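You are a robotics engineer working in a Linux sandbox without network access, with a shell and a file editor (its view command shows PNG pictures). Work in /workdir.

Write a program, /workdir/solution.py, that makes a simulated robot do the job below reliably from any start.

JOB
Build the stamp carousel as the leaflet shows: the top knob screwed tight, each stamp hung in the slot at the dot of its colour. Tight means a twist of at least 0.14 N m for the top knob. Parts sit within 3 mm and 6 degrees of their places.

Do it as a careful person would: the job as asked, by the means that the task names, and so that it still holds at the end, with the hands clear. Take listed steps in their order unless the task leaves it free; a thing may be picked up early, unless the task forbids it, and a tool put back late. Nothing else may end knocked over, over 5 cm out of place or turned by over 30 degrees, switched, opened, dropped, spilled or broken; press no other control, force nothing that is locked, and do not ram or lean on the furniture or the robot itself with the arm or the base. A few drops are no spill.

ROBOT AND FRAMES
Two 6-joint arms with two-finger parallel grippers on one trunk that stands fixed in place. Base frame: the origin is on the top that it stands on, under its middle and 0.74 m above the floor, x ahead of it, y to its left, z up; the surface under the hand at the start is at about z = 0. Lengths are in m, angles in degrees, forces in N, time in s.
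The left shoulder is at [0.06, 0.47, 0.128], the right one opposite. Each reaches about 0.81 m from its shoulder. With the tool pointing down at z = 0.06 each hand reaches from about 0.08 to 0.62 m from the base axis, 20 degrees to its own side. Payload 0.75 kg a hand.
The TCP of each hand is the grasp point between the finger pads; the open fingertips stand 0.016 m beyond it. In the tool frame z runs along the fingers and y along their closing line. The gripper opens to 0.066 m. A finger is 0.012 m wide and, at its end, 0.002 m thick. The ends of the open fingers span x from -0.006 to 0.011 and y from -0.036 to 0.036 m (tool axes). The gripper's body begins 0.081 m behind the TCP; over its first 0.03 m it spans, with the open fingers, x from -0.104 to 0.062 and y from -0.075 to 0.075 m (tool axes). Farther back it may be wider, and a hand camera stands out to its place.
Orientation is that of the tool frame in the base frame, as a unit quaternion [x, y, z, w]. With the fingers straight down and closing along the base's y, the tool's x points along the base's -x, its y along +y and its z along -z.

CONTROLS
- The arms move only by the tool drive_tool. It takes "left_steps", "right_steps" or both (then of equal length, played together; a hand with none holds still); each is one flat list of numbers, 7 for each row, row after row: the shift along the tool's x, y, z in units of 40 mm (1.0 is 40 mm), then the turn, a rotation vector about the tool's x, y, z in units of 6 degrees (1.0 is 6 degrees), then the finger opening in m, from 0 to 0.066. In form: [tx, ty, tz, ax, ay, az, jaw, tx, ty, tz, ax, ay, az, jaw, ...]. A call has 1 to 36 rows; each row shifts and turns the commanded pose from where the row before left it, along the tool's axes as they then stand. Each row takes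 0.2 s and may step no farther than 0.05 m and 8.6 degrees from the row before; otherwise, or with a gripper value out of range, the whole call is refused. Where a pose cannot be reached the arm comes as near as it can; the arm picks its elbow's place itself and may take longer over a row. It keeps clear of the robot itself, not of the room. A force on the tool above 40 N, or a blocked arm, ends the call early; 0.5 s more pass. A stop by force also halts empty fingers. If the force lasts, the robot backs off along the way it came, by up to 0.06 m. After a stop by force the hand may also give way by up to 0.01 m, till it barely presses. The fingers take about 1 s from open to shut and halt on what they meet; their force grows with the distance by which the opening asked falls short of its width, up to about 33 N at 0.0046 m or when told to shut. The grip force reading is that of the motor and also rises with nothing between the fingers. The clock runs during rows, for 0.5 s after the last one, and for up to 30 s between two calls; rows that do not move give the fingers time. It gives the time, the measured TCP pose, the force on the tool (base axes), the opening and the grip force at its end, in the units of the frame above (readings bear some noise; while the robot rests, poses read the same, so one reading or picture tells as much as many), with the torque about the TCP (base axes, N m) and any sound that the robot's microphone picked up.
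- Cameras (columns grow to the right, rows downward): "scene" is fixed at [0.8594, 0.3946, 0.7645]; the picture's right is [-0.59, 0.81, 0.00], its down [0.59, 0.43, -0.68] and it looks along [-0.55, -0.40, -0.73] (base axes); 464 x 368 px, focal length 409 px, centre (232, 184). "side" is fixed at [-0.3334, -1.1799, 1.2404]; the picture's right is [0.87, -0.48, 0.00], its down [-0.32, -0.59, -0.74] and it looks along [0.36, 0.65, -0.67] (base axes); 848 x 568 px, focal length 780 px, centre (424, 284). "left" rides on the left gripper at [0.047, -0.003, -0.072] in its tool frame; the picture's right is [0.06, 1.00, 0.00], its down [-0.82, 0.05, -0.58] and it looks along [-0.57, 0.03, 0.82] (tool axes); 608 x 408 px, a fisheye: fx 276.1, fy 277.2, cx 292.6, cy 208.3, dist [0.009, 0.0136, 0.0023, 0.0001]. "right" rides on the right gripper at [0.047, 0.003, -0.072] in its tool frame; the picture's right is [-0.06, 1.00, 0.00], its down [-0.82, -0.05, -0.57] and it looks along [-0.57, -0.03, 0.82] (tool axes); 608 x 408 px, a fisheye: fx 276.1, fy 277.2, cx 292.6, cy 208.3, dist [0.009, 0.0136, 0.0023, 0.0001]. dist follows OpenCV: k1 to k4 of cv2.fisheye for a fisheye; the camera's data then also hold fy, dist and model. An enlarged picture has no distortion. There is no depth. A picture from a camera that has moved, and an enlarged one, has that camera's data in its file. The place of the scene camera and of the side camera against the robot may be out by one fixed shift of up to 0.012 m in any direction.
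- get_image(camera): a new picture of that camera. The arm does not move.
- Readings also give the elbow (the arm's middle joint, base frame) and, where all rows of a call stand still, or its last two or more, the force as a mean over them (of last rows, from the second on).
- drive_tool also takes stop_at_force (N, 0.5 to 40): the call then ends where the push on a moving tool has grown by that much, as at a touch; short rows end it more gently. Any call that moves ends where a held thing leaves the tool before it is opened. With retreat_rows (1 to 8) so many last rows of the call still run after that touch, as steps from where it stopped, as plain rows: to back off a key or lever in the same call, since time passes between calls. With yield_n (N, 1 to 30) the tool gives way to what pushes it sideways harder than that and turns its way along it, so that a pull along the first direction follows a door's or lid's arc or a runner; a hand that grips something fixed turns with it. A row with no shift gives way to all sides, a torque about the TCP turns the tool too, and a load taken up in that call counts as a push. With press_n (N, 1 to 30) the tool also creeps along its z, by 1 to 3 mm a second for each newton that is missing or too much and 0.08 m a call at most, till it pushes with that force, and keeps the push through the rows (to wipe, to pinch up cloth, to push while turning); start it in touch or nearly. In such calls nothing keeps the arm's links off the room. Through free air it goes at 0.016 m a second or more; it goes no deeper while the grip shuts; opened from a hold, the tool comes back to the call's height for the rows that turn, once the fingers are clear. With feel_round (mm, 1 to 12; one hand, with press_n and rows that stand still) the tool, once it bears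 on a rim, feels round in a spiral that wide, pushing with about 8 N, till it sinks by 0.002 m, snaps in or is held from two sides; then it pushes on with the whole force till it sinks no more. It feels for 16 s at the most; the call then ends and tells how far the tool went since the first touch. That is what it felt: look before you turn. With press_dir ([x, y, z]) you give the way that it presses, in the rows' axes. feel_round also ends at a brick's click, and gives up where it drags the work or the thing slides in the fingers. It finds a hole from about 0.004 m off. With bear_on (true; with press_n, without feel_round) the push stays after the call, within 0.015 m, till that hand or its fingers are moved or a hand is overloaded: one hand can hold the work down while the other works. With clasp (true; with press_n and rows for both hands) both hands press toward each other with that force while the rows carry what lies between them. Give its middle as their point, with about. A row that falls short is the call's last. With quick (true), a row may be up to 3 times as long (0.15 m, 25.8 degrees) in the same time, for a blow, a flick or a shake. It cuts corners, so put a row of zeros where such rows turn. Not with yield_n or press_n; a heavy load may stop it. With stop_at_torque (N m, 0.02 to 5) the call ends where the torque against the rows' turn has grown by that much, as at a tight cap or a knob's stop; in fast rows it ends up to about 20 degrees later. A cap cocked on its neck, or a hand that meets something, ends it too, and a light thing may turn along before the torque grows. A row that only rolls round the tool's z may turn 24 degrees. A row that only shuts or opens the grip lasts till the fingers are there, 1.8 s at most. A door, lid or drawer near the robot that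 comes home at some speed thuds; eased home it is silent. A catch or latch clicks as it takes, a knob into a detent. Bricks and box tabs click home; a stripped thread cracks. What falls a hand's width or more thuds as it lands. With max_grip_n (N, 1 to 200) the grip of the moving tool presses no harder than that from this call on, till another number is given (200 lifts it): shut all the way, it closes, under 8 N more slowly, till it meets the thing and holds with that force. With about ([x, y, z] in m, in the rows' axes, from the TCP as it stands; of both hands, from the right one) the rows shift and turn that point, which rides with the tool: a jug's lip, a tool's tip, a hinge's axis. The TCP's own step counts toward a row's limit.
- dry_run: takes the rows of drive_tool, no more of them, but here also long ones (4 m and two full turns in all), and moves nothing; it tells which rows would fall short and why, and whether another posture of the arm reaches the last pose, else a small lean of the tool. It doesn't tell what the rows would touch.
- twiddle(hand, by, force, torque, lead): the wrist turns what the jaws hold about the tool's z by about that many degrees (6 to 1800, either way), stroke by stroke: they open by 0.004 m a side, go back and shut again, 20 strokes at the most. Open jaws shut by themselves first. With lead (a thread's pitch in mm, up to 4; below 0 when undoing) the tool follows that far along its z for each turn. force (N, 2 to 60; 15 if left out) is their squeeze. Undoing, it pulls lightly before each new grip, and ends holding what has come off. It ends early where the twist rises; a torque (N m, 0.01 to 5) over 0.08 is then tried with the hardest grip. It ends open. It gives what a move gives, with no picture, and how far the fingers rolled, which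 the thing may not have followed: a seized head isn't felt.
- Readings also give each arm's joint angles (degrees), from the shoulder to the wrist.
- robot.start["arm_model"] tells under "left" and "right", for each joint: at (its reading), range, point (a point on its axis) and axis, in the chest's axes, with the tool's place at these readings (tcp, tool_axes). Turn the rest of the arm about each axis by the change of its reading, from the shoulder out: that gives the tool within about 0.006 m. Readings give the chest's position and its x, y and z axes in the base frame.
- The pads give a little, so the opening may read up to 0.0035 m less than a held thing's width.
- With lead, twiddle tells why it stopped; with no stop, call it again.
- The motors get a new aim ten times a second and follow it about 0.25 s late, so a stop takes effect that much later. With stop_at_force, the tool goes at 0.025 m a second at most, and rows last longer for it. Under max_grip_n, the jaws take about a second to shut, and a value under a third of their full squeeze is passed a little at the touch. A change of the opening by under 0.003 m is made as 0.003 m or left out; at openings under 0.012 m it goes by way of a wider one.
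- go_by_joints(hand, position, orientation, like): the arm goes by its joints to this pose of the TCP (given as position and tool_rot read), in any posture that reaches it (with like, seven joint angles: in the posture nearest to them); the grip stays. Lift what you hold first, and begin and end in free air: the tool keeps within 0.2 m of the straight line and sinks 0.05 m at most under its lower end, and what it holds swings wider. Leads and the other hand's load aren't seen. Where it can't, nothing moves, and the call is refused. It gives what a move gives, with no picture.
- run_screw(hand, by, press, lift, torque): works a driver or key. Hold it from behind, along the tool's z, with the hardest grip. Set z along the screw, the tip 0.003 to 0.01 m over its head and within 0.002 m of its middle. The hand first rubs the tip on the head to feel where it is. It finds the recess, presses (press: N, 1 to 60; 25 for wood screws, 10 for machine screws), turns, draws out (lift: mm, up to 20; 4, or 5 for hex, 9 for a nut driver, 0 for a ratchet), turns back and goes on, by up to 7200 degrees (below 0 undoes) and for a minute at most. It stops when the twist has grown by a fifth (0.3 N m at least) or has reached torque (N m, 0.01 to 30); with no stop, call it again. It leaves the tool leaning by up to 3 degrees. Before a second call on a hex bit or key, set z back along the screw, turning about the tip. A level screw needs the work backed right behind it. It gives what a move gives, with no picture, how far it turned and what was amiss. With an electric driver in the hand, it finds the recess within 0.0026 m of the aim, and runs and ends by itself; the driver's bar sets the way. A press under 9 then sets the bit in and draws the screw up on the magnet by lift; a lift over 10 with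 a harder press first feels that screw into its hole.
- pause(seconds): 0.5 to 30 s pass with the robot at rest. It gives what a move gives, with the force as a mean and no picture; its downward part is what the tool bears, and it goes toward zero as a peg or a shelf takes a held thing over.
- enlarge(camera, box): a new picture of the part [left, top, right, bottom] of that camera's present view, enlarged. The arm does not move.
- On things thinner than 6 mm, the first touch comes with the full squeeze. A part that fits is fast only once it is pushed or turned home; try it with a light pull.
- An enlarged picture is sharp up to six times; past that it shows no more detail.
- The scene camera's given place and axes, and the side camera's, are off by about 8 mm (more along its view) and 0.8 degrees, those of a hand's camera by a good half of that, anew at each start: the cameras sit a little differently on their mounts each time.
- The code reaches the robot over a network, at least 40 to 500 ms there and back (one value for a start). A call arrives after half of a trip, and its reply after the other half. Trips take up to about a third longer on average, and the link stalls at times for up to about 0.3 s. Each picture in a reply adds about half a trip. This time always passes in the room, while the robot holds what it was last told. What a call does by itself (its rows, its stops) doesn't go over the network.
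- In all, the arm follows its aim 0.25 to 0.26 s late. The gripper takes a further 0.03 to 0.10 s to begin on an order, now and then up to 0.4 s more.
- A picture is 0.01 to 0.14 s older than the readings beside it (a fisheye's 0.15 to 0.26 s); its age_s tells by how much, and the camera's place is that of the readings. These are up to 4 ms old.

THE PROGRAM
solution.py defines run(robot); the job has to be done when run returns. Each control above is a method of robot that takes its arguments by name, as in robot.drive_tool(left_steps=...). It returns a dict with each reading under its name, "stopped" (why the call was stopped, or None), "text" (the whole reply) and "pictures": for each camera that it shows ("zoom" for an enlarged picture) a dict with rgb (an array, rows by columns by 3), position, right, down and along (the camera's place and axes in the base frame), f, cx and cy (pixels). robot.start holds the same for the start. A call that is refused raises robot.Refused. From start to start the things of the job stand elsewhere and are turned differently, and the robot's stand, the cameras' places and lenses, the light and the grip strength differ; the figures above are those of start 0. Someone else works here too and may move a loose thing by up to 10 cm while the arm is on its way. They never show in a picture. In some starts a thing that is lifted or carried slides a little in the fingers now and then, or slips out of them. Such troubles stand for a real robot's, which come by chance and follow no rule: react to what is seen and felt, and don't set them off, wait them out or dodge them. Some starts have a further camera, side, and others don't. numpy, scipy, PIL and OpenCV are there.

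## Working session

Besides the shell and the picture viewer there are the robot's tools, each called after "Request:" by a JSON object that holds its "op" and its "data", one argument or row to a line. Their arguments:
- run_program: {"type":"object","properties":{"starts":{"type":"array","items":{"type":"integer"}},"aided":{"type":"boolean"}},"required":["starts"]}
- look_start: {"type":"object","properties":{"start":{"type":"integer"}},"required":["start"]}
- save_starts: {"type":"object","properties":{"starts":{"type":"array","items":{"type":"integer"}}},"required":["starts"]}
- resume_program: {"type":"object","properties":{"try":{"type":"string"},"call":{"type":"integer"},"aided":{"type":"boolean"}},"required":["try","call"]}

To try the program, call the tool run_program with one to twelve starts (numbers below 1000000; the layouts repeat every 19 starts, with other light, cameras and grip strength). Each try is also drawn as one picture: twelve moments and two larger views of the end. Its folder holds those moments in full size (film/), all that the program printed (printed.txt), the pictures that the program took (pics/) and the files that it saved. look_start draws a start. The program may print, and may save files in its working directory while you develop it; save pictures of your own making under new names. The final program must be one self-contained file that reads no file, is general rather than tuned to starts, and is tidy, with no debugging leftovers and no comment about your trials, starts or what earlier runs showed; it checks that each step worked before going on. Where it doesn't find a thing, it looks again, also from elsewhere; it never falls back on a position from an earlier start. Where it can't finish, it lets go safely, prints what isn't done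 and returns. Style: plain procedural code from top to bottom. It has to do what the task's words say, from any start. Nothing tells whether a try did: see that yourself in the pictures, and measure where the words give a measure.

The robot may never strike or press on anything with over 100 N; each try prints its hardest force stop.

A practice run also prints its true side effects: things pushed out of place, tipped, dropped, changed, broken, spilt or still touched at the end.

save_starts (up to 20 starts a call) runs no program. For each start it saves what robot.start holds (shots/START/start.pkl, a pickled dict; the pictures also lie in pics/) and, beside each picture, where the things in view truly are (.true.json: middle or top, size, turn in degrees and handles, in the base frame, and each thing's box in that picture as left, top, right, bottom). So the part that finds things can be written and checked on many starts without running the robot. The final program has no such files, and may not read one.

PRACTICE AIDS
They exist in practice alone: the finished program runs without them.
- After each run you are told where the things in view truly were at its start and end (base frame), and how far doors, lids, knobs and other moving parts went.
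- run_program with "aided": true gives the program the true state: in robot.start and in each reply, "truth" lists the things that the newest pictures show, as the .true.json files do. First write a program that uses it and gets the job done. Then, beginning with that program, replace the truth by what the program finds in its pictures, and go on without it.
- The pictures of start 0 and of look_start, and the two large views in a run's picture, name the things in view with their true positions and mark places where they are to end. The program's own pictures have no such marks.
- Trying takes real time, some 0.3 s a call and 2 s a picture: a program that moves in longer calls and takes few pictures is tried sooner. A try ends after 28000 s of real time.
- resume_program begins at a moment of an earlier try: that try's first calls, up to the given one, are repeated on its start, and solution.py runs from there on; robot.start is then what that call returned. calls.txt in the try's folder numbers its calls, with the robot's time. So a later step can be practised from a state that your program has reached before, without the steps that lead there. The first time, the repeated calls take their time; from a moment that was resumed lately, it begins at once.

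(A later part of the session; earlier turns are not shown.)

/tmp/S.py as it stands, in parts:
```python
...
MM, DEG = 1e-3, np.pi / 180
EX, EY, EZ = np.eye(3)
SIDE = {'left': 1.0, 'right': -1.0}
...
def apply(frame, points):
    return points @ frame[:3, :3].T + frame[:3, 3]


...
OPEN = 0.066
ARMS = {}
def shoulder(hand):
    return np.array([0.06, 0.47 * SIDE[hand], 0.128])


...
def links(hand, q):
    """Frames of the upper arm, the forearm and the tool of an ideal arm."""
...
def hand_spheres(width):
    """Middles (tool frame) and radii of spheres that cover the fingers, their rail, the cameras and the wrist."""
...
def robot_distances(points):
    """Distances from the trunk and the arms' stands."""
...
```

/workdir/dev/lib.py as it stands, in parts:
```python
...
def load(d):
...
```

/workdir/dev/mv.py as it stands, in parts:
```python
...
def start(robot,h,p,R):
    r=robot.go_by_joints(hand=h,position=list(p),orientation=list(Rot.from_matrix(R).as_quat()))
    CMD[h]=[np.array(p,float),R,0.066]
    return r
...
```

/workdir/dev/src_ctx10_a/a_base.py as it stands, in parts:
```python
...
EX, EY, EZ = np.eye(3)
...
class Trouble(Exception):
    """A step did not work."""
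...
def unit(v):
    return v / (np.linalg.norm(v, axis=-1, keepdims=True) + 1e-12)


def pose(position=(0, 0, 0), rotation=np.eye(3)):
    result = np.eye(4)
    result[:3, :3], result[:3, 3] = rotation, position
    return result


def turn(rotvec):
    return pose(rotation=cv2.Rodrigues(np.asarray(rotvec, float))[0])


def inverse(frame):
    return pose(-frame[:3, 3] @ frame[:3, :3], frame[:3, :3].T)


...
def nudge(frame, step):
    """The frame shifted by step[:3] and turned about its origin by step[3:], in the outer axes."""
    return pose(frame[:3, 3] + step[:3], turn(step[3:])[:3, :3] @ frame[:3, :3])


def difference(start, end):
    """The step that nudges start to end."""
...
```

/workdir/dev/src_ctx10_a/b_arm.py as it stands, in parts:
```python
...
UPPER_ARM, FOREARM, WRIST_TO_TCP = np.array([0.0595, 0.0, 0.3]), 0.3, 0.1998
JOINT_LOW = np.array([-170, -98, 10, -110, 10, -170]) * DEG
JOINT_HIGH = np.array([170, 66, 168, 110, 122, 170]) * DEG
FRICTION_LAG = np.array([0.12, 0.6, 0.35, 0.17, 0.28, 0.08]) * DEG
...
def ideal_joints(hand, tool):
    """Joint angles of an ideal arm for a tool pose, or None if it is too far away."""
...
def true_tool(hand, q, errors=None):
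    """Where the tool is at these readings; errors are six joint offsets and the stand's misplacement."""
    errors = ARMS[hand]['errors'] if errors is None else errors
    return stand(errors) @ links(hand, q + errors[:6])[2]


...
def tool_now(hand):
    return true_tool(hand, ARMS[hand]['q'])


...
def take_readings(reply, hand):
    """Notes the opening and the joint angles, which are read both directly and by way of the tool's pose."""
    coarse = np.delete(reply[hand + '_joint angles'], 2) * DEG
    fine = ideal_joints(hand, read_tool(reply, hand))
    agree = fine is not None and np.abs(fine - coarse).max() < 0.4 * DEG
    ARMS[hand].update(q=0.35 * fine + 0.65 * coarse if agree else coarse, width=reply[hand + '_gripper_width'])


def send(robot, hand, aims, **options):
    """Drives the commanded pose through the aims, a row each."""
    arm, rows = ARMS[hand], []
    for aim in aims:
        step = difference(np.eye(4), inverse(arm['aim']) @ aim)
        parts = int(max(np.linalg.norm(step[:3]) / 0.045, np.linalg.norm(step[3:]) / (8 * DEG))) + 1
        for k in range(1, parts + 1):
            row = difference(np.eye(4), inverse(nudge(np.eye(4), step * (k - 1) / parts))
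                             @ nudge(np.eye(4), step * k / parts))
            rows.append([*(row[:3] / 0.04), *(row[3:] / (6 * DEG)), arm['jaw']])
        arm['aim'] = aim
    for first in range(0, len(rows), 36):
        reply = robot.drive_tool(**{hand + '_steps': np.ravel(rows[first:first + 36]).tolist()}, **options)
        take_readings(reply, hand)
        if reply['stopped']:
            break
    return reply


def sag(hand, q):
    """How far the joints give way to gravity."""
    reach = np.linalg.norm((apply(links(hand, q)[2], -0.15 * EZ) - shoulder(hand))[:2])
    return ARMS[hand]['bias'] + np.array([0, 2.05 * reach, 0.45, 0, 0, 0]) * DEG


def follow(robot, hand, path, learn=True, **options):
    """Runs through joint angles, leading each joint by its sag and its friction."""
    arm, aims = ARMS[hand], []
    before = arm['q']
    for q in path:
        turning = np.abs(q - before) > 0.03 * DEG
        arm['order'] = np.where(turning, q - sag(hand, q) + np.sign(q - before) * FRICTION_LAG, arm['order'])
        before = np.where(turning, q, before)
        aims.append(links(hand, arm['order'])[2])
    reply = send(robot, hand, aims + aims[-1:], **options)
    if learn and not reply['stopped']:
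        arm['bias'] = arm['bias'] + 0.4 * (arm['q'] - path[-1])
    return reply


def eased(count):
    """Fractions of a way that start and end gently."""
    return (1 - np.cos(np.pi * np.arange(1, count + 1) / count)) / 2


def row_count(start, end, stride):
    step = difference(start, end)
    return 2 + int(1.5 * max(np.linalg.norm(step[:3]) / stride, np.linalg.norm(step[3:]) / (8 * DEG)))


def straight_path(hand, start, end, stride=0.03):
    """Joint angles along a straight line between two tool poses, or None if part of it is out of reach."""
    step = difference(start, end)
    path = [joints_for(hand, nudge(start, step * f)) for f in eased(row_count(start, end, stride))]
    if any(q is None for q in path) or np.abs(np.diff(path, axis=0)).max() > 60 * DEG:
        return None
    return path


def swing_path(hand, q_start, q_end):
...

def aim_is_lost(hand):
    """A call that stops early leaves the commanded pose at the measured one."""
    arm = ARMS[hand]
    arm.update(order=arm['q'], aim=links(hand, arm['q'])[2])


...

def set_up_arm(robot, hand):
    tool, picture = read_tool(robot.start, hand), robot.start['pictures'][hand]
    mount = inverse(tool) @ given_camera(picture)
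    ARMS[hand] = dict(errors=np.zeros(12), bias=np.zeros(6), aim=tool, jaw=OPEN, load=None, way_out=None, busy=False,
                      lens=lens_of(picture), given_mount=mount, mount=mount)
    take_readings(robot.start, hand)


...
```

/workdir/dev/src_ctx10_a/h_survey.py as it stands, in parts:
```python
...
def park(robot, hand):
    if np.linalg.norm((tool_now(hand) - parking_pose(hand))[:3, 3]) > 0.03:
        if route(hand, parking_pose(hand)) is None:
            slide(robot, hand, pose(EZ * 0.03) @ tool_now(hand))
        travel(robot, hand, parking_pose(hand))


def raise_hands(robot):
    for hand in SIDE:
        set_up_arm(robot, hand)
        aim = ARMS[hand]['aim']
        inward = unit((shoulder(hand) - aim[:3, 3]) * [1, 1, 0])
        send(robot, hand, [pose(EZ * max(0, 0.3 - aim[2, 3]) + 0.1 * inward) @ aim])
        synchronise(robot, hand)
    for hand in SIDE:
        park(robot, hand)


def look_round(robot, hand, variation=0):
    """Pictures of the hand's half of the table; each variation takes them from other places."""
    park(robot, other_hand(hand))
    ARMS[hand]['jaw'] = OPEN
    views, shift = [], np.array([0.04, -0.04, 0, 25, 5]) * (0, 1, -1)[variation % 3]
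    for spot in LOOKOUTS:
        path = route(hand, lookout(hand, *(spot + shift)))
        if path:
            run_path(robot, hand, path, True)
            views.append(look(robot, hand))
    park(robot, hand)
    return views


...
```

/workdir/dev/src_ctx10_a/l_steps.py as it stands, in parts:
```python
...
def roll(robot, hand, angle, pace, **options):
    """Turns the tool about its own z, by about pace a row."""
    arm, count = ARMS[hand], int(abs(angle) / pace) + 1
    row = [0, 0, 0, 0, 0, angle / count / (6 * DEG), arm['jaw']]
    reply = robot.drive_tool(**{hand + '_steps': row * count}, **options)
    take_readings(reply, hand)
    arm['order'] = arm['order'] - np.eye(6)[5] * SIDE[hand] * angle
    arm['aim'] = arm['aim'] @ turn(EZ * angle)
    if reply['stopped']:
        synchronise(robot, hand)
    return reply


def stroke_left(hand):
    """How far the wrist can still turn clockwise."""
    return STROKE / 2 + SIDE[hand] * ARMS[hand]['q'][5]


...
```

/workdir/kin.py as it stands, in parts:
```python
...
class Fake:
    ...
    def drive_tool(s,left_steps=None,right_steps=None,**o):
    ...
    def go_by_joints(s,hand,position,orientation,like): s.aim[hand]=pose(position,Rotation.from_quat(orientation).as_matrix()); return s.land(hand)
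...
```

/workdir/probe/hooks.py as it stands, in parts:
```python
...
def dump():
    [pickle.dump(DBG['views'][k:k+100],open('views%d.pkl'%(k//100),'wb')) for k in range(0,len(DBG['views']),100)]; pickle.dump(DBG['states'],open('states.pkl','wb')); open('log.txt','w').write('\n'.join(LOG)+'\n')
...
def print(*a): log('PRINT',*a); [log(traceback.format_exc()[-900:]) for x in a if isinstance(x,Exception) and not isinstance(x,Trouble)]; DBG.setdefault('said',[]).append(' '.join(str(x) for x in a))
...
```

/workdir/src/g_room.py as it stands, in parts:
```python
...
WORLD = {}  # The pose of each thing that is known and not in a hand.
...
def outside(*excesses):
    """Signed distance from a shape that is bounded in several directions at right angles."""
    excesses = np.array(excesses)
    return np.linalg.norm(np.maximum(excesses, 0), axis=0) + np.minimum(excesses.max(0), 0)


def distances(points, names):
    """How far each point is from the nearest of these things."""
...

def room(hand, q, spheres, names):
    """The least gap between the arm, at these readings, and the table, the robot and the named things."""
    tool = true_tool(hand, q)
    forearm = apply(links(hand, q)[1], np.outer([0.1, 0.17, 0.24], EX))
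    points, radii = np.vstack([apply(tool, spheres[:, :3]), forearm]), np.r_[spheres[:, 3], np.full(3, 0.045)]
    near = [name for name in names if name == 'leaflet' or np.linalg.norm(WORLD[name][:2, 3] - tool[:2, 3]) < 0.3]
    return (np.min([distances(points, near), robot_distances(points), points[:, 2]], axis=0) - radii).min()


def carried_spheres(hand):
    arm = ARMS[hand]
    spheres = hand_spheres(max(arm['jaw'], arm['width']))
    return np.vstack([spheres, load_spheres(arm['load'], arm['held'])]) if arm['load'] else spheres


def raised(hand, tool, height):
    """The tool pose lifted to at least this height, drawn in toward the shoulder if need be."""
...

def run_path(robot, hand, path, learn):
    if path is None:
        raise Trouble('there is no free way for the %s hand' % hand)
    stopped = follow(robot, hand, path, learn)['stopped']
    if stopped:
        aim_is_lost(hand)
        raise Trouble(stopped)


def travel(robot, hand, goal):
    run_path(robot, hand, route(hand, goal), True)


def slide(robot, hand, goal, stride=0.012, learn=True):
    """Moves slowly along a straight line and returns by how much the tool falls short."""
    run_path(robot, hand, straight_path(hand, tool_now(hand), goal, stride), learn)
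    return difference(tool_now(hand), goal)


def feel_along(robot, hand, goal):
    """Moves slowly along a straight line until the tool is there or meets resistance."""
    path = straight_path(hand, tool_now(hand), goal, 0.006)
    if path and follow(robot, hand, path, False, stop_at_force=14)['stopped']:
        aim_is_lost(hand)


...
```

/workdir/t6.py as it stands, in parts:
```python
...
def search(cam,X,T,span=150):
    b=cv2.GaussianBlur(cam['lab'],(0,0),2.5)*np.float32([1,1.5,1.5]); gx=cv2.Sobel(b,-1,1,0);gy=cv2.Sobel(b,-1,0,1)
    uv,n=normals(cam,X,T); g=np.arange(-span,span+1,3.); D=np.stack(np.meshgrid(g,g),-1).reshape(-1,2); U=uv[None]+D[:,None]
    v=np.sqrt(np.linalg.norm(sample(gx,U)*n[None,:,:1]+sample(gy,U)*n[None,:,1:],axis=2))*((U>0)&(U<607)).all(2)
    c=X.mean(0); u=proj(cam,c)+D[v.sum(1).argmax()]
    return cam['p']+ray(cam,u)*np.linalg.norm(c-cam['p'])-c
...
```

Request:
{"op": "run_program", "data": {
  "starts": [240,241],
  "aided": true
}}

```text
start 240: the program ran to its end; ended at 259 s after 2900 calls; force stops 0; side effects: none; picture: runs/049_start240/film.png
truly, at the start (base frame, m): carousel foot middle [0.265, -0.04, 0.083], turned -90.0 degrees; chrome column middle [0.301, 0.268, 0.038], turned -109.0 degrees; brass bearing middle [0.355, 0.273, 0.01], turned 157.0 degrees; slotted plate middle [0.213, 0.178, 0.02], turned -109.0 degrees; teal collar middle [0.187, 0.306, 0.018], turned -109.0 degrees; clip dish middle [0.284, -0.481, 0.016], turned 53.0 degrees; round stamp middle [0.3, -0.25, 0.04], turned -90.0 degrees; round stamp middle [0.22, -0.308, 0.04], turned -90.0 degrees; round stamp middle [0.3, -0.366, 0.04], turned -90.0 degrees; round stamp middle [0.22, -0.192, 0.04], turned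 -90.0 degrees; round stamp middle [0.202, -0.378, 0.04], turned -103.0 degrees; round stamp middle [0.3, -0.308, 0.04], turned -90.0 degrees; round stamp middle [0.22, -0.25, 0.04], turned -90.0 degrees; round stamp middle [0.3, -0.192, 0.04], turned -90.0 degrees; top knob middle [0.22, -0.438, 0.019], turned 0.0 degrees; stamp board middle [0.255, -0.32, 0.004], turned -90.0 degrees
truly, at the end (base frame, m): carousel foot middle [0.265, -0.04, 0.083], turned -90.0 degrees; chrome column middle [0.301, 0.268, 0.038], turned -109.0 degrees; brass bearing middle [0.355, 0.273, 0.01], turned 157.0 degrees; slotted plate middle [0.213, 0.178, 0.02], turned -109.0 degrees; teal collar middle [0.187, 0.306, 0.018], turned -109.0 degrees; clip dish middle [0.284, -0.481, 0.016], turned 53.0 degrees; round stamp middle [0.3, -0.25, 0.04], turned -90.0 degrees; round stamp middle [0.22, -0.308, 0.04], turned -90.0 degrees; round stamp middle [0.3, -0.366, 0.04], turned -90.0 degrees; round stamp middle [0.22, -0.192, 0.04], turned -90.0 degrees; round stamp middle [0.202, -0.378, 0.04], turned -103.0 degrees; round stamp middle [0.3, -0.308, 0.04], turned -90.0 degrees; round stamp middle [0.22, -0.25, 0.04], turned -90.0 degrees; round stamp middle [0.3, -0.192, 0.04], turned -90.0 degrees; top knob middle [0.22, -0.438, 0.019], turned 0.0 degrees; stamp board middle [0.255, -0.32, 0.004], turned -90.0 degrees
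2894

start 241: the program ran to its end; ended at 406 s after 1911 calls; force stops 0; side effects: none; picture: runs/049_start241/film.png
truly, at the start (base frame, m): carousel foot middle [0.265, -0.04, 0.083], turned -90.0 degrees; chrome column middle [0.28, 0.308, 0.038], turned -100.0 degrees; brass bearing middle [0.305, 0.36, 0.01], turned -22.0 degrees; slotted plate middle [0.208, 0.205, 0.02], turned -100.0 degrees; teal collar middle [0.195, 0.359, 0.018], turned 131.0 degrees; clip dish middle [0.332, -0.438, 0.018], turned 54.0 degrees; round stamp middle [0.3, -0.25, 0.04], turned -90.0 degrees; round stamp middle [0.17, -0.313, 0.04], turned 161.0 degrees; round stamp middle [0.3, -0.366, 0.04], turned -90.0 degrees; round stamp middle [0.22, -0.192, 0.04], turned -90.0 degrees; round stamp middle [0.189, -0.4, 0.04], turned 176.0 degrees; round stamp middle [0.394, -0.353, 0.013], turned -66.0 degrees; round stamp middle [0.22, -0.25, 0.04], turned -90.0 degrees; round stamp middle [0.3, -0.192, 0.04], turned -90.0 degrees; top knob middle [0.253, -0.436, 0.019], turned -99.0 degrees; leaflet middle [0.502, -0.065, 0.133], turned -89.0 degrees
truly, at the end (base frame, m): carousel foot middle [0.265, -0.04, 0.083], turned -90.0 degrees; chrome column middle [0.28, 0.308, 0.038], turned -100.0 degrees; brass bearing middle [0.305, 0.36, 0.01], turned -22.0 degrees; slotted plate middle [0.208, 0.205, 0.02], turned -100.0 degrees; teal collar middle [0.195, 0.359, 0.018], turned 131.0 degrees; clip dish middle [0.332, -0.438, 0.018], turned 54.0 degrees; round stamp middle [0.3, -0.25, 0.04], turned -90.0 degrees; round stamp middle [0.17, -0.313, 0.04], turned 161.0 degrees; round stamp middle [0.3, -0.366, 0.04], turned -90.0 degrees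; round stamp middle [0.22, -0.192, 0.04], turned -90.0 degrees; round stamp middle [0.189, -0.4, 0.04], turned 176.0 degrees; round stamp middle [0.394, -0.353, 0.013], turned -66.0 degrees; round stamp middle [0.22, -0.25, 0.04], turned -90.0 degrees; round stamp middle [0.3, -0.192, 0.04], turned -90.0 degrees; top knob middle [0.253, -0.436, 0.019], turned -99.0 degrees; stamp board middle [0.255, -0.32, 0.004], turned -90.0 degrees
1905
```

```bash
cd /workdir && grep -h -A5 "hand out of reach" runs/038_start225/log.txt runs/044_start215/log.txt | cut -c1-200; cat > t95.py <<'E'
from dev.lib import *
import re,collections
data=[d for f in glob.glob('runs/049_*/dry.pkl') for d in pickle.load(open(f,'rb'))]
c=collections.Counter(); S_=[]
for hand in SIDE: ARMS[hand]=dict(errors=np.zeros(12))
for hand,qs,jaw,text in data:
    m=re.search(r'\(row (\d+): ([^;]*);',text)
    c[m.group(2) if m else text[:40]]+=1
    if text.startswith('REFUSED'): continue
    k=int(m.group(1))-1 if m else 30
    for j in (k-1,k-4,k-9):
        if j>=0: S_.append((hand,qs[j],jaw,0))
    if m and 'body' in m.group(2): S_.append((hand,qs[k],jaw,1))
    elif m: S_.append((hand,qs[k],jaw,2))
print(c); pickle.dump(S_,open('dev/self.pkl','wb'))
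def own(hand,q,jaw):
    sp=hand_spheres(jaw); tool=links(hand,q)[2]
    forearm = apply(links(hand, q)[1], np.outer([0.1, 0.17, 0.24], EX))
    points, radii = np.vstack([apply(tool, sp[:, :3]), forearm]), np.r_[sp[:, 3], np.full(3, 0.045)]
    return (robot_distances(points)-radii).min()
g=np.array([own(*s[:3]) for s in S_]); lab=np.array([s[3] for s in S_])
P=np.array([links(s[0],s[1])[2][:3,3] for s in S_]); trunk=np.abs(P[:,1])<0.235
for nm,sel in (('trunk',trunk),('stand',~trunk)):
    print(nm)
    for lo in np.arange(-20,110,10):
        k=sel&(g>=lo*MM)&(g<(lo+10)*MM); print(lo,[(lab[k]==v).sum() for v in (0,1,2)])
print(np.array([s[1]/DEG for s in S_ if s[3]==2])[:15].round())
E
python t95.py
```

```text
382 TEXT right hand out of reach, approached as far as the arm can: row 1 (row 1: the arm can't take that pose from this posture;
382   jaw 46 [-1 -4 -2] w45.6 g0
383   slide r [219 -27 237] short [1.2 0.7 5.4][-0.5 0.2 -3.0] [-1 -4 -6] w45.6 g0
384   carousel [0.4 -0.2 1.2] tilt[-0.2 -0.1] yaw -1.7 sup 0.93
384 ===== brown t=814 cpu=128 wall=1643
384  carry brown ('right', 'stamp') lean 0 from [355 -141 40] [-0.00 0.00 1.00] rest None
--
368 TEXT right hand out of reach, approached as far as the arm can: row 1 (row 1: the arm can't take that pose from this posture;
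368   jaw 46 [-1 -4 -3] w45.8 g0
369   slide r [238 -45 234] short [0.4 2.0 -1.4][-0.6 0.2 -0.0] [-3 -10 -5] w45.8 g0
370   carousel [0.2 0.5 1.5] tilt[-0.2 -0.2] yaw -3.5 sup 0.93
370 ===== brown t=856 cpu=127 wall=1690
370  carry brown ('right', 'stamp') lean 0 from [350 -188 40] [-0.00 -0.00 1.00] rest None
Counter({'every row is in reach': 3549, "the arm would meet the robot's body": 1250})
trunk
-20 [np.int64(300), np.int64(53), np.int64(0)]
-10 [np.int64(327), np.int64(16), np.int64(0)]
0 [np.int64(320), np.int64(5), np.int64(0)]
10 [np.int64(307), np.int64(3), np.int64(0)]
20 [np.int64(285), np.int64(0), np.int64(0)]
30 [np.int64(286), np.int64(0), np.int64(0)]
40 [np.int64(280), np.int64(0), np.int64(0)]
50 [np.int64(275), np.int64(0), np.int64(0)]
60 [np.int64(270), np.int64(0), np.int64(0)]
70 [np.int64(258), np.int64(0), np.int64(0)]
80 [np.int64(256), np.int64(0), np.int64(0)]
90 [np.int64(207), np.int64(0), np.int64(0)]
100 [np.int64(186), np.int64(0), np.int64(0)]
stand
-20 [np.int64(299), np.int64(163), np.int64(0)]
-10 [np.int64(434), np.int64(142), np.int64(0)]
0 [np.int64(529), np.int64(146), np.int64(0)]
10 [np.int64(672), np.int64(98), np.int64(0)]
20 [np.int64(732), np.int64(85), np.int64(0)]
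30 [np.int64(763), np.int64(36), np.int64(0)]
40 [np.int64(736), np.int64(8), np.int64(0)]
50 [np.int64(713), np.int64(1), np.int64(0)]
60 [np.int64(681), np.int64(0), np.int64(0)]
70 [np.int64(616), np.int64(0), np.int64(0)]
80 [np.int64(504), np.int64(0), np.int64(0)]
90 [np.int64(471), np.int64(0), np.int64(0)]
100 [np.int64(346), np.int64(0), np.int64(0)]
[]
```

```bash
cd /workdir && cat > t96.py <<'E'
from dev.lib import *
from scipy.optimize import minimize
S_=pickle.load(open('dev/self.pkl','rb'))
L=[links(s[0],s[1]) for s in S_]; T=np.array([l[2] for l in L]); U=np.array([l[0] for l in L]); lab=np.array([s[3] for s in S_])
def own(hand,q,jaw):
    sp=hand_spheres(jaw); tool=links(hand,q)[2]
    forearm = apply(links(hand, q)[1], np.outer([0.1, 0.17, 0.24], EX))
    points, radii = np.vstack([apply(tool, sp[:, :3]), forearm]), np.r_[sp[:, 3], np.full(3, 0.045)]
    return (robot_distances(points)-radii).min()
g=np.array([own(*s[:3]) for s in S_]); Q=np.array([s[1] for s in S_]); SH=np.array([shoulder(s[0]) for s in S_]); J=np.array([s[2] for s in S_])
np.savez('dev/self.npz',T=T,U=U,lab=lab,g=g,Q=Q,SH=SH,J=J)
E
python t96.py; cat > t97.py <<'E'
import numpy as np
from scipy.optimize import minimize
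np.set_printoptions(suppress=True,precision=1,linewidth=150)
d=dict(np.load('dev/self.npz')); sel=(np.abs(d['T'][:,1,3])>0.235)&(d['g']>-0.005)&(d['g']<0.08)
T,U,lab,g,Q,SH,J=(d[k][sel] for k in 'T U lab g Q SH J'.split()); print(len(lab),lab.sum())
def feat(p):
    out=[]
    for c in p.reshape(-1,6):
        x=T[:,:3,:3]@c[:3]+(T[:,:3,3]-SH)*1000
        out.append(np.hypot(np.hypot(x[:,0]-c[5],x[:,1]),x[:,2]+128-c[3])-c[4])
    return np.min(out,0)
def loss(p,s): return np.logaddexp(0,np.where(lab==1,1,-1)*feat(p)/s).sum()
rng=np.random.default_rng(0)
for K in (1,2,3,4):
    best=None
    for t in range(8):
        p=np.concatenate([[rng.normal()*30,rng.normal()*40,rng.uniform(-160,-30),rng.uniform(20,160),rng.uniform(110,160),0] for _ in range(K)])
        for s in (8,3): r=minimize(loss,p,args=(s,),method='L-BFGS-B',options=dict(maxiter=150)); p=r.x
        if best is None or r.fun<best.fun: best=r
    f=feat(best.x); print(K,round(best.fun),'miss',((f>0)&(lab==1)).sum(),'false',((f<0)&(lab==0)).sum(),'worst',np.sort(f[lab==1])[-3:]); print(best.x.reshape(-1,6))
E
time python t97.py
```

```text
6124 440
1 1441 miss 262 false 211 worst [33.3 43.7 48. ]
[[ -8.    0.1 -47.   22.9 174.9   9. ]]
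2 1094 miss 217 false 180 worst [46.  55.1 82. ]
[[ -0.2  30.8 -25.3  28.6 143.8   5.2]
 [ -1.5 -30.9 -32.2  33.1 144.2   6.7]]
3 926 miss 215 false 177 worst [23.1 40.2 46.8]
[[ -11.6   -2.9 -115.1   68.   173.6   -5.2]
 [   1.6   34.   -16.1   25.3  137.9    5.6]
 [   0.8  -34.2  -16.5   27.1  135.6    7.4]]
4 890 miss 214 false 165 worst [29.7 45.4 46. ]
[[   2.8   35.    -6.9   24.   128.9   10.7]
 [  -5.5   25.5  -77.5   64.4  152.9   -5.7]
 [   0.4  -33.2  -15.6   26.1  136.6    6.6]
 [  -0.9  -31.  -112.5   63.8  151.3    5.8]]
real	2m59.444s
user	5m32.110s
sys	0m12.237s
```

```bash
cd /workdir && cat > t98.py <<'E'
from dev.lib import *
from scipy.optimize import minimize
np.set_printoptions(suppress=True,precision=1,linewidth=150)
d=dict(np.load('dev/self.npz')); sel=(np.abs(d['T'][:,1,3])>0.235)&(d['g']>-0.03)&(d['g']<0.07)
sel&=(d['lab']==1)|(np.arange(len(sel))%2==0)
T,U,lab,g,Q,SH,J=(d[k][sel] for k in 'T U lab g Q SH J'.split()); print(len(lab),lab.sum())
for mode in ('jaw','open'):
    SP={j:hand_spheres(j if mode=='jaw' else OPEN) for j in set(J)}
    keep=np.r_[np.arange(0,120)[np.isin(np.arange(120)//12,(0,4,7,9))&(np.arange(120)%4>=2)],np.arange(120,len(SP[0.066]))]
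    X=np.array([apply(t,SP[j][keep,:3])-sh*[1,1,0] for t,j,sh in zip(T,J,SH)]).astype(np.float32)*1000; R=(SP[0.066][keep,3]*1000).astype(np.float32)
    A=np.hypot(X[...,0],X[...,1])
    def out(*e): e=np.array(e); return np.linalg.norm(np.maximum(e,0),axis=0)+np.minimum(e.max(0),0)
    models={'cyl':(lambda p:(out(A-p[0],X[...,2]-p[1])-R-p[2]).min(1),[105,70,10]),
      'box':(lambda p:(out(X[...,0]-p[0],np.abs(X[...,1])-p[1],X[...,2]-p[2])-R-p[3]).min(1),[100,100,70,10]),
      'sph':(lambda p:(np.hypot(A,X[...,2]-p[0])-R-p[1]).min(1),[30,125])}
    for nm,(feat,p) in models.items():
        def loss(p,s): return np.logaddexp(0,np.where(lab==1,1,-1)*np.minimum(feat(np.float32(p)),g*1000+30)/s).sum()
        r=minimize(loss,p,args=(3,),method='Nelder-Mead',options=dict(maxfev=120,initial_simplex=np.vstack([p,p+np.eye(len(p))*10])))
        f=feat(np.float32(r.x)); print(mode,nm,round(r.fun),r.x,'miss',((f>0)&(lab==1)).sum(),'false',((f<0)&(lab==0)).sum(),'worst',np.percentile(f[(lab==1)&(g>0)],[50,90,99,100]),np.percentile(f[(lab==0)],[0,1,10]))
E
time python t98.py
```

```text
3642 781
jaw cyl 1191 [123.6  90.5  -3.7] miss 235 false 218 worst [-3.4  8.1 16.2 51.9] [-20.4  -9.2   1.3]
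jaw box 1488 [120.  116.7  98.3 -12. ] miss 297 false 247 worst [-2.7  8.7 15.8 52.5] [-31.6 -12.5   1.2]
jaw sph 1690 [ -8.6 141.3] miss 301 false 273 worst [-2.6 11.9 21.1 55. ] [-30.5 -16.1   0.4]
open cyl 875 [99.9 72.3 15.5] miss 195 false 176 worst [-3.6  2.   7.  57.4] [-15.9  -7.5   2.5]
open box 1254 [99.3 96.  82.8  3.9] miss 275 false 230 worst [-3.2  5.3 12.9 58.1] [-26.8 -11.8   1.3]
open sph 1275 [ -6.  135.3] miss 278 false 243 worst [-2.   6.1 10.  59.1] [-24.6 -13.7   1.7]
real	0m3.234s
user	0m2.943s
sys	0m0.126s
```

```bash
cd /workdir && sed -n 1,56p src/g_room.py; cat > t99.py <<'E'
from dev.lib import *
from scipy.optimize import minimize
np.set_printoptions(suppress=True,precision=1,linewidth=150)
d=dict(np.load('dev/self.npz')); T,U,lab,g,Q,SH,J=(d[k] for k in 'T U lab g Q SH J'.split())
sp=hand_spheres(OPEN); R=sp[:,3]
X=np.array([apply(t,sp[:,:3]) for t in T])
def out(*e): e=np.array(e); return np.linalg.norm(np.maximum(e,0),axis=0)+np.minimum(e.max(0),0)
st=(out(np.linalg.norm((X-SH[:,None])[...,:2],axis=2)-0.1,X[...,2]-0.072)-R).min(1)
A=np.linalg.norm(X[...,:2],axis=2)
print(np.percentile(st[(lab==1)&(g>0)&(st<0.05)]*1000,[10,50,90,95,99,100]))
for k in np.where((lab==1)&(g>-0.003)&(st>0.022))[0]:
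    i=(robot_distances(X[k])-R).argmin(); print(T[k][:3,3]*1000,Q[k]/DEG,J[k],round(g[k]*1000),round(st[k]*1000),'open',round((robot_distances(X[k])-R).min()*1000),sp[i]*1000,round(A[k,i]*1000),round(X[k,i,2]*1000))
E
python t99.py
```

```text
# ---------------------------------------------------------------- room to move

WORLD = {}  # The pose of each thing that is known and not in a hand.
LOOSE_THINGS_TOP = 0.09

# Cylinders (radius, bottom, top) in mm that enclose each thing.
HULLS = {name: np.array(parts) * MM for name, parts in {
    'foot': [(60, 0, 13), (40, 0, 16), (15, 0, 18), (4, 0, 167)], 'column': [(11, 0, 60)], 'bearing': [(16, 0, 10)],
    'plate': [(80, 0, 7), (13, 0, 24)], 'collar': [(10, 0, 20)], 'dish': [(27, 0, 16), (8, 0, 20)],
    'knob': [(9, 0, 6), (15, 6, 22)], 'stamp': [(15, 0, 16), (4.5, 0, 64), (12, 44, 64)]}.items()}


def all_but(*names):
    return [name for name in WORLD if name not in names]


def frame_of(name):
    for hand, arm in ARMS.items():
        if arm['load'] == name:
            return tool_now(hand) @ arm['held']
    return WORLD[name]


def outside(*excesses):
    """Signed distance from a shape that is bounded in several directions at right angles."""
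    excesses = np.array(excesses)
    return np.linalg.norm(np.maximum(excesses, 0), axis=0) + np.minimum(excesses.max(0), 0)


def distances(points, names):
    """How far each point is from the nearest of these things."""
    result = np.ones(len(points))
    for name in names:
        x, y, z = apply(inverse(WORLD[name]), points).T
        if name in BOARDS:
            gaps = [outside(np.abs(x) - BOARDS[name][0], np.abs(y) - BOARDS[name][1], z - BOARD_TOP)]
        elif name == 'leaflet':
            before = unit(np.array([LEAFLET_LEAN, -LEAFLET_HEIGHT])) @ [z, x + LEAFLET_DEPTH / 2]
            gaps = [outside(np.max([before, z - LEAFLET_HEIGHT, x - LEAFLET_DEPTH / 2], axis=0),
                            np.abs(y) - LEAFLET_WIDTH / 2) - 6 * MM]
        else:
            gaps = [outside(np.hypot(x, y) - radius, np.maximum(bottom - z, z - top))
                    for radius, bottom, top in HULLS[kind(name)]]
        result = np.min([result] + gaps, axis=0)
    return result


def box_spheres(*spans):
    """Spheres (mm) that cover a box."""
    return list(product(*(np.linspace(low + 4.5, high - 4.5, 1 + (high - low + 8) // 18) for low, high in spans), [8]))


def hand_spheres(width):
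    """Middles (tool frame) and radii of spheres that cover the fingers, their rail, the cameras and the wrist."""
    sections = np.array([(16, -1, 9, 0, 2), (-15, -13, 15, 3, 16), (-35, -18, 17, 6, 25), (-45, -21, 28, 8, 29),
                         (-58, -23, 30, 9, 34), (-80, -25, 20, 9, 40)])
[ 3.9 11.  16.4 17.4 19.7 20.3]
[69.5 43.3 41.2] [ 76.3  11.  127.7  79.3  28.  -95.2] 0.044 -3 197 open -7 [ -1. -35.  16.   0.] 53 37
[-16.4 123.8 165.3] [101.4   0.6 101.4   1.8  78.4 -14.5] 0.044 5 252 open 5 [-111.5   17.5 -130.5    8. ] 47 295
[77.5 11.6 62.4] [ 67.9  26.2 107.8  77.5  57.9  40.7] 0.02 -1 264 open -10 [ -1. -35.  16.   0.] 50 46
[ 77.3 -17.2  59. ] [  75.3   45.1   63.3   30.5  103.5 -142.6] 0.02 2 314 open -9 [  4. -35.  16.   0.] 51 48
[   6.2 -102.7  188.4] [101.5   0.2  97.7  -6.1  78.5 -30.6] 0.044 18 262 open 18 [-77.5 -18.5 -99.5   8. ] 60 289
[ 16.1 -94.3  41.5] [ 74.2  26.7 105.9  47.7  78.3  39.8] 0.02 2 204 open -9 [-13.  49. -15.   0.] 51 44
[79.2 43.7 52.7] [  68.7   32.5  100.3   79.5   59.1 -123. ] 0.02 12 295 open -8 [-1. 35. 16.  0.] 52 48
[70.1 39.2 62.4] [68.9 37.6 86.7 65.2 73.8 48.3] 0.02 0 310 open -11 [ -1. -35.  16.   0.] 49 48
[ 160.7 -487.1  123.9] [ 32.7 -30.  146.1 -20.2  94.1 118.8] 0.02 -2 37 open -23 [ 16.  -53.5 -25.    0. ] 476 151
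[  -4.2 -477.7  195. ] [119.1 -55.1 140.   19.  113.   31.9] 0.02 -1 104 open -4 [ -1. -35.  16.   0.] 484 176
[64.3 52.8 38.2] [  71.1   31.2   94.5   42.1   79.  -137.7] 0.02 6 245 open -9 [-1. 35. 16.  0.] 51 31
[ 112.8 -558.   193.4] [ 16.7 -31.6 145.6 -33.8 116.6 -34. ] 0.02 9 73 open 4 [-3.3 37.7 10.   0. ] 545 184
```

```bash
cd /workdir && cp -r src dev/src_ctx11_a && cat > e.py <<'E'
from dev.ed import *
sub('b_arm.py',"[-170, -98, 10, -110, 10, -170]","[-170, -98, 20, -110, 10, -170]")
cut('b_arm.py',"def send(robot","def eased(",'''def sag(hand, q):
    """How far the joints give way to gravity."""
    reach = np.linalg.norm((apply(links(hand, q)[2], -0.15 * EZ) - shoulder(hand))[:2])
    return ARMS[hand]['bias'] + np.array([0, 2.05 * reach, 0.45, 0, 0, 0]) * DEG


def note_order(hand, order):
    """Keeps track of the commanded joint angles and of the commanded pose, from which the next rows will start."""
    ARMS[hand].update(order=order, aim=links(hand, order)[2])


def drive(robot, hand, rows, **options):
    """Runs rows. One that the arm falls short of counts as a stop, and leaves the command where the arm is held."""
    reply = robot.drive_tool(**{hand + '_steps': np.ravel(rows).tolist()}, **options)
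    take_readings(reply, hand)
    q, short = ARMS[hand]['q'], next((remark for remark in reply if 'out of reach' in remark), None)
    if reply['stopped'] or short:
        note_order(hand, q if reply['stopped'] else q - sag(hand, q))
    return dict(reply, stopped=reply['stopped'] or short)


def send(robot, hand, aims, **options):
    """Drives the commanded pose through the aims, a row each."""
    arm, rows = ARMS[hand], []
    for aim in aims:
        step = difference(np.eye(4), inverse(arm['aim']) @ aim)
        parts = int(max(np.linalg.norm(step[:3]) / 0.045, np.linalg.norm(step[3:]) / (8 * DEG))) + 1
        for k in range(1, parts + 1):
            row = difference(np.eye(4), inverse(nudge(np.eye(4), step * (k - 1) / parts))
                             @ nudge(np.eye(4), step * k / parts))
            rows.append([*(row[:3] / 0.04), *(row[3:] / (6 * DEG)), arm['jaw']])
        arm['aim'] = aim
    for first in range(0, len(rows), 36):
        reply = drive(robot, hand, rows[first:first + 36], **options)
        if reply['stopped']:
            break
    return reply


def follow(robot, hand, path, **options):
    """Runs through joint angles, leading each joint by its sag and its friction."""
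    arm, aims = ARMS[hand], []
    before = arm['q']
    for q in path:
        turning = np.abs(q - before) > 0.03 * DEG
        arm['order'] = np.where(turning, q - sag(hand, q) + np.sign(q - before) * FRICTION_LAG, arm['order'])
        before = np.where(turning, q, before)
        aims.append(links(hand, arm['order'])[2])
    return send(robot, hand, aims + aims[-1:], **options)


''')
cut('b_arm.py',"def aim_is_lost","def set_up_arm",'''def go_to_joints(robot, hand, q):
    order = q - sag(hand, q)
    aim = links(hand, order)[2]
    take_readings(robot.go_by_joints(
        hand=hand, position=aim[:3, 3].tolist(), orientation=Rotation.from_matrix(aim[:3, :3]).as_quat().tolist(),
        like=np.insert(order / DEG, 2, 0.0).tolist()), hand)
    note_order(hand, order)


def synchronise(robot, hand):
    """Makes the commanded pose an exactly known one, right where the arm is, if the robot allows that there."""
    with suppress(robot.Refused):
        go_to_joints(robot, hand, ARMS[hand]['q'])


''')
cut('g_room.py',"def room(hand","def carried_spheres",'''def leeway(hand, q, spheres=hand_spheres(OPEN)):
    """How far the hand is from where the robot halts it to spare its own body. It reckons with open fingers."""
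    points = apply(links(hand, q)[2], spheres[:, :3])
    away = np.linalg.norm(points[:, :2] - shoulder(hand)[:2], axis=1)
    gaps = np.minimum(outside(away - 0.1, points[:, 2] - 0.072) - 0.025, robot_distances(points))
    return (gaps - spheres[:, 3]).min()


def room(hand, q, spheres, names):
    """The least gap between the arm, at these readings, and the table, the robot and the named things."""
    tool = true_tool(hand, q)
    forearm = apply(links(hand, q)[1], np.outer([0.1, 0.17, 0.24], EX))
    points, radii = np.vstack([apply(tool, spheres[:, :3]), forearm]), np.r_[spheres[:, 3], np.full(3, 0.045)]
    near = [name for name in names if name == 'leaflet' or np.linalg.norm(WORLD[name][:2, 3] - tool[:2, 3]) < 0.3]
    gaps = np.min([distances(points, near), robot_distances(points), points[:, 2]], axis=0) - radii
    return min(gaps.min(), leeway(hand, q))


''')
cut('g_room.py',"def run_path","def travel",'''def run_path(robot, hand, path, learn):
    """Follows a path and checks that the arm got there. In free air, what it is off by tells how the joints sag."""
    arm = ARMS[hand]
    if path is None:
        raise Trouble('there is no free way for the %s hand' % hand)
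    stopped = follow(robot, hand, path)['stopped']
    if stopped:
        raise Trouble(stopped)
    miss = difference(tool_now(hand), true_tool(hand, path[-1]))
    if np.linalg.norm(miss[:3]) > 0.04 or np.linalg.norm(miss[3:]) > 15 * DEG:
        note_order(hand, arm['q'] - sag(hand, arm['q']))
        synchronise(robot, hand)
        raise Trouble('the %s hand is not where it was sent' % hand)
    if learn:
        arm['bias'] = arm['bias'] + 0.4 * (arm['q'] - path[-1])


''')
sub('g_room.py',"""    if path and follow(robot, hand, path, False, stop_at_force=14)['stopped']:
        aim_is_lost(hand)
""","""    if path:
        follow(robot, hand, path, stop_at_force=14)
""")
cut('l_steps.py',"    row = [0, 0, 0, 0, 0, angle","def stroke_left","""    arm['order'] = arm['order'] - np.eye(6)[5] * SIDE[hand] * angle
    arm['aim'] = arm['aim'] @ turn(EZ * angle)
    reply = drive(robot, hand, [[0, 0, 0, 0, 0, angle / count / (6 * DEG), arm['jaw']]] * count, **options)
    if reply['stopped']:
        synchronise(robot, hand)
    return reply


""")
cut('h_survey.py',"def raise_hands","def look_round",'''def raise_hands(robot):
    """Lifts both hands and draws them in. They go by their joints, since an arm may be stretched out straight."""
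    for hand in SIDE:
        inward = unit((shoulder(hand) - tool_now(hand)[:3, 3]) * [1, 1, 0])
        go_to_joints(robot, hand, ideal_joints(hand, raised(hand, pose(0.1 * inward) @ tool_now(hand), 0.3)))
    for hand in SIDE:
        park(robot, hand)


''')
E
python e.py; cat src/a_base.py | head -30; grep -n "aim_is_lost\|follow(\|set_up_arm\|raise_hands" src/*.py probe/*.py kin.py dev/*.py | grep -v "dev/sol"; ls shots | tr '\n' ' '; python - <<'E'
import pickle,glob,numpy as np
np.set_printoptions(suppress=True,precision=2,linewidth=150)
R=[]
for f in glob.glob('/workdir/shots/*/start.pkl'):
    s=pickle.load(open(f,'rb'))
    for h,sg in (('left',1),('right',-1)): R.append([*(np.array(s[h+'_position'])*[1,sg,1]),*np.delete(s[h+'_joint angles'],2)])
R=np.array(R); print(len(R)); print(np.percentile(R,[0,10,50,90,100],axis=0))
E
```

```text
"""Builds the stamp carousel. Lengths are in m, angles in rad, poses are 4 x 4 matrices."""
from itertools import combinations, product

import cv2
import numpy as np
from scipy.optimize import linear_sum_assignment
from scipy.spatial.transform import Rotation

MM, DEG = 1e-3, np.pi / 180
EX, EY, EZ = np.eye(3)
SIDE = {'left': 1.0, 'right': -1.0}


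class Trouble(Exception):
    """A step did not work."""


# ---------------------------------------------------------------- poses

def unit(v):
    return v / (np.linalg.norm(v, axis=-1, keepdims=True) + 1e-12)


def pose(position=(0, 0, 0), rotation=np.eye(3)):
    result = np.eye(4)
    result[:3, :3], result[:3, 3] = rotation, position
    return result


def turn(rotvec):
src/b_arm.py:119:def follow(robot, hand, path, **options):
src/b_arm.py:171:def set_up_arm(robot, hand):
src/g_room.py:168:    stopped = follow(robot, hand, path)['stopped']
src/g_room.py:194:        follow(robot, hand, path, stop_at_force=14)
src/h_survey.py:24:def raise_hands(robot):
src/m_run.py:94:    raise_hands(robot)
probe/p1.py:48:        raise_hands(robot); print('missing',survey(robot))
probe/p10.py:12:    try: raise_hands(Loud(robot))
probe/p11.py:3:    raise_hands(robot)
probe/p2.py:5:        else: raise_hands(robot); survey(robot); mark('foot'); set_foot(robot)
probe/p9.py:4:        raise_hands(robot); survey(robot)
probe/survey.py:7:        set_up_arm(robot,h)
probe/survey.py:10:        follow(robot,h,swing_path(h,a['q'],joints_for(h,pointing_down((.2,.36*SIDE[h],.31),0))),False)
probe/survey.py:16:            r=follow(robot,h,swing_path(h,a['q'],q),False)
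probe/survey.py:23:        follow(robot,h,swing_path(h,a['q'],joints_for(h,pointing_down((.2,.36*SIDE[h],.31),0))),False)
kin.py:70:        r=setup(k,seed); t0=time.time(); S.raise_hands=S.survey=lambda robot: None
dev/rep.py:15:    for h in SIDE: set_up_arm(R,h)
0 1 10 100 101 102 103 104 105 106 107 108 109 11 110 111 112 113 114 115 116 117 118 119 12 13 14 15 16 17 18 2 228 229 230 234 3 4 5 6 7 8 9 86
[[  0.28  -0.01   0.21   7.8  -19.2   14.4   -0.2   88.1    7.6 ]
 [  0.29   0.02   0.21  27.5   -7.35  33.    -0.1   92.    27.3 ]
 [  0.33   0.15   0.22  51.2   12.6   68.8    0.   102.05  50.95]
 [  0.37   0.32   0.3   63.3   39.    87.8    0.1  111.45  63.  ]
 [  0.41   0.43   0.34  64.5   48.8  105.     0.3  117.5   64.2 ]]
```

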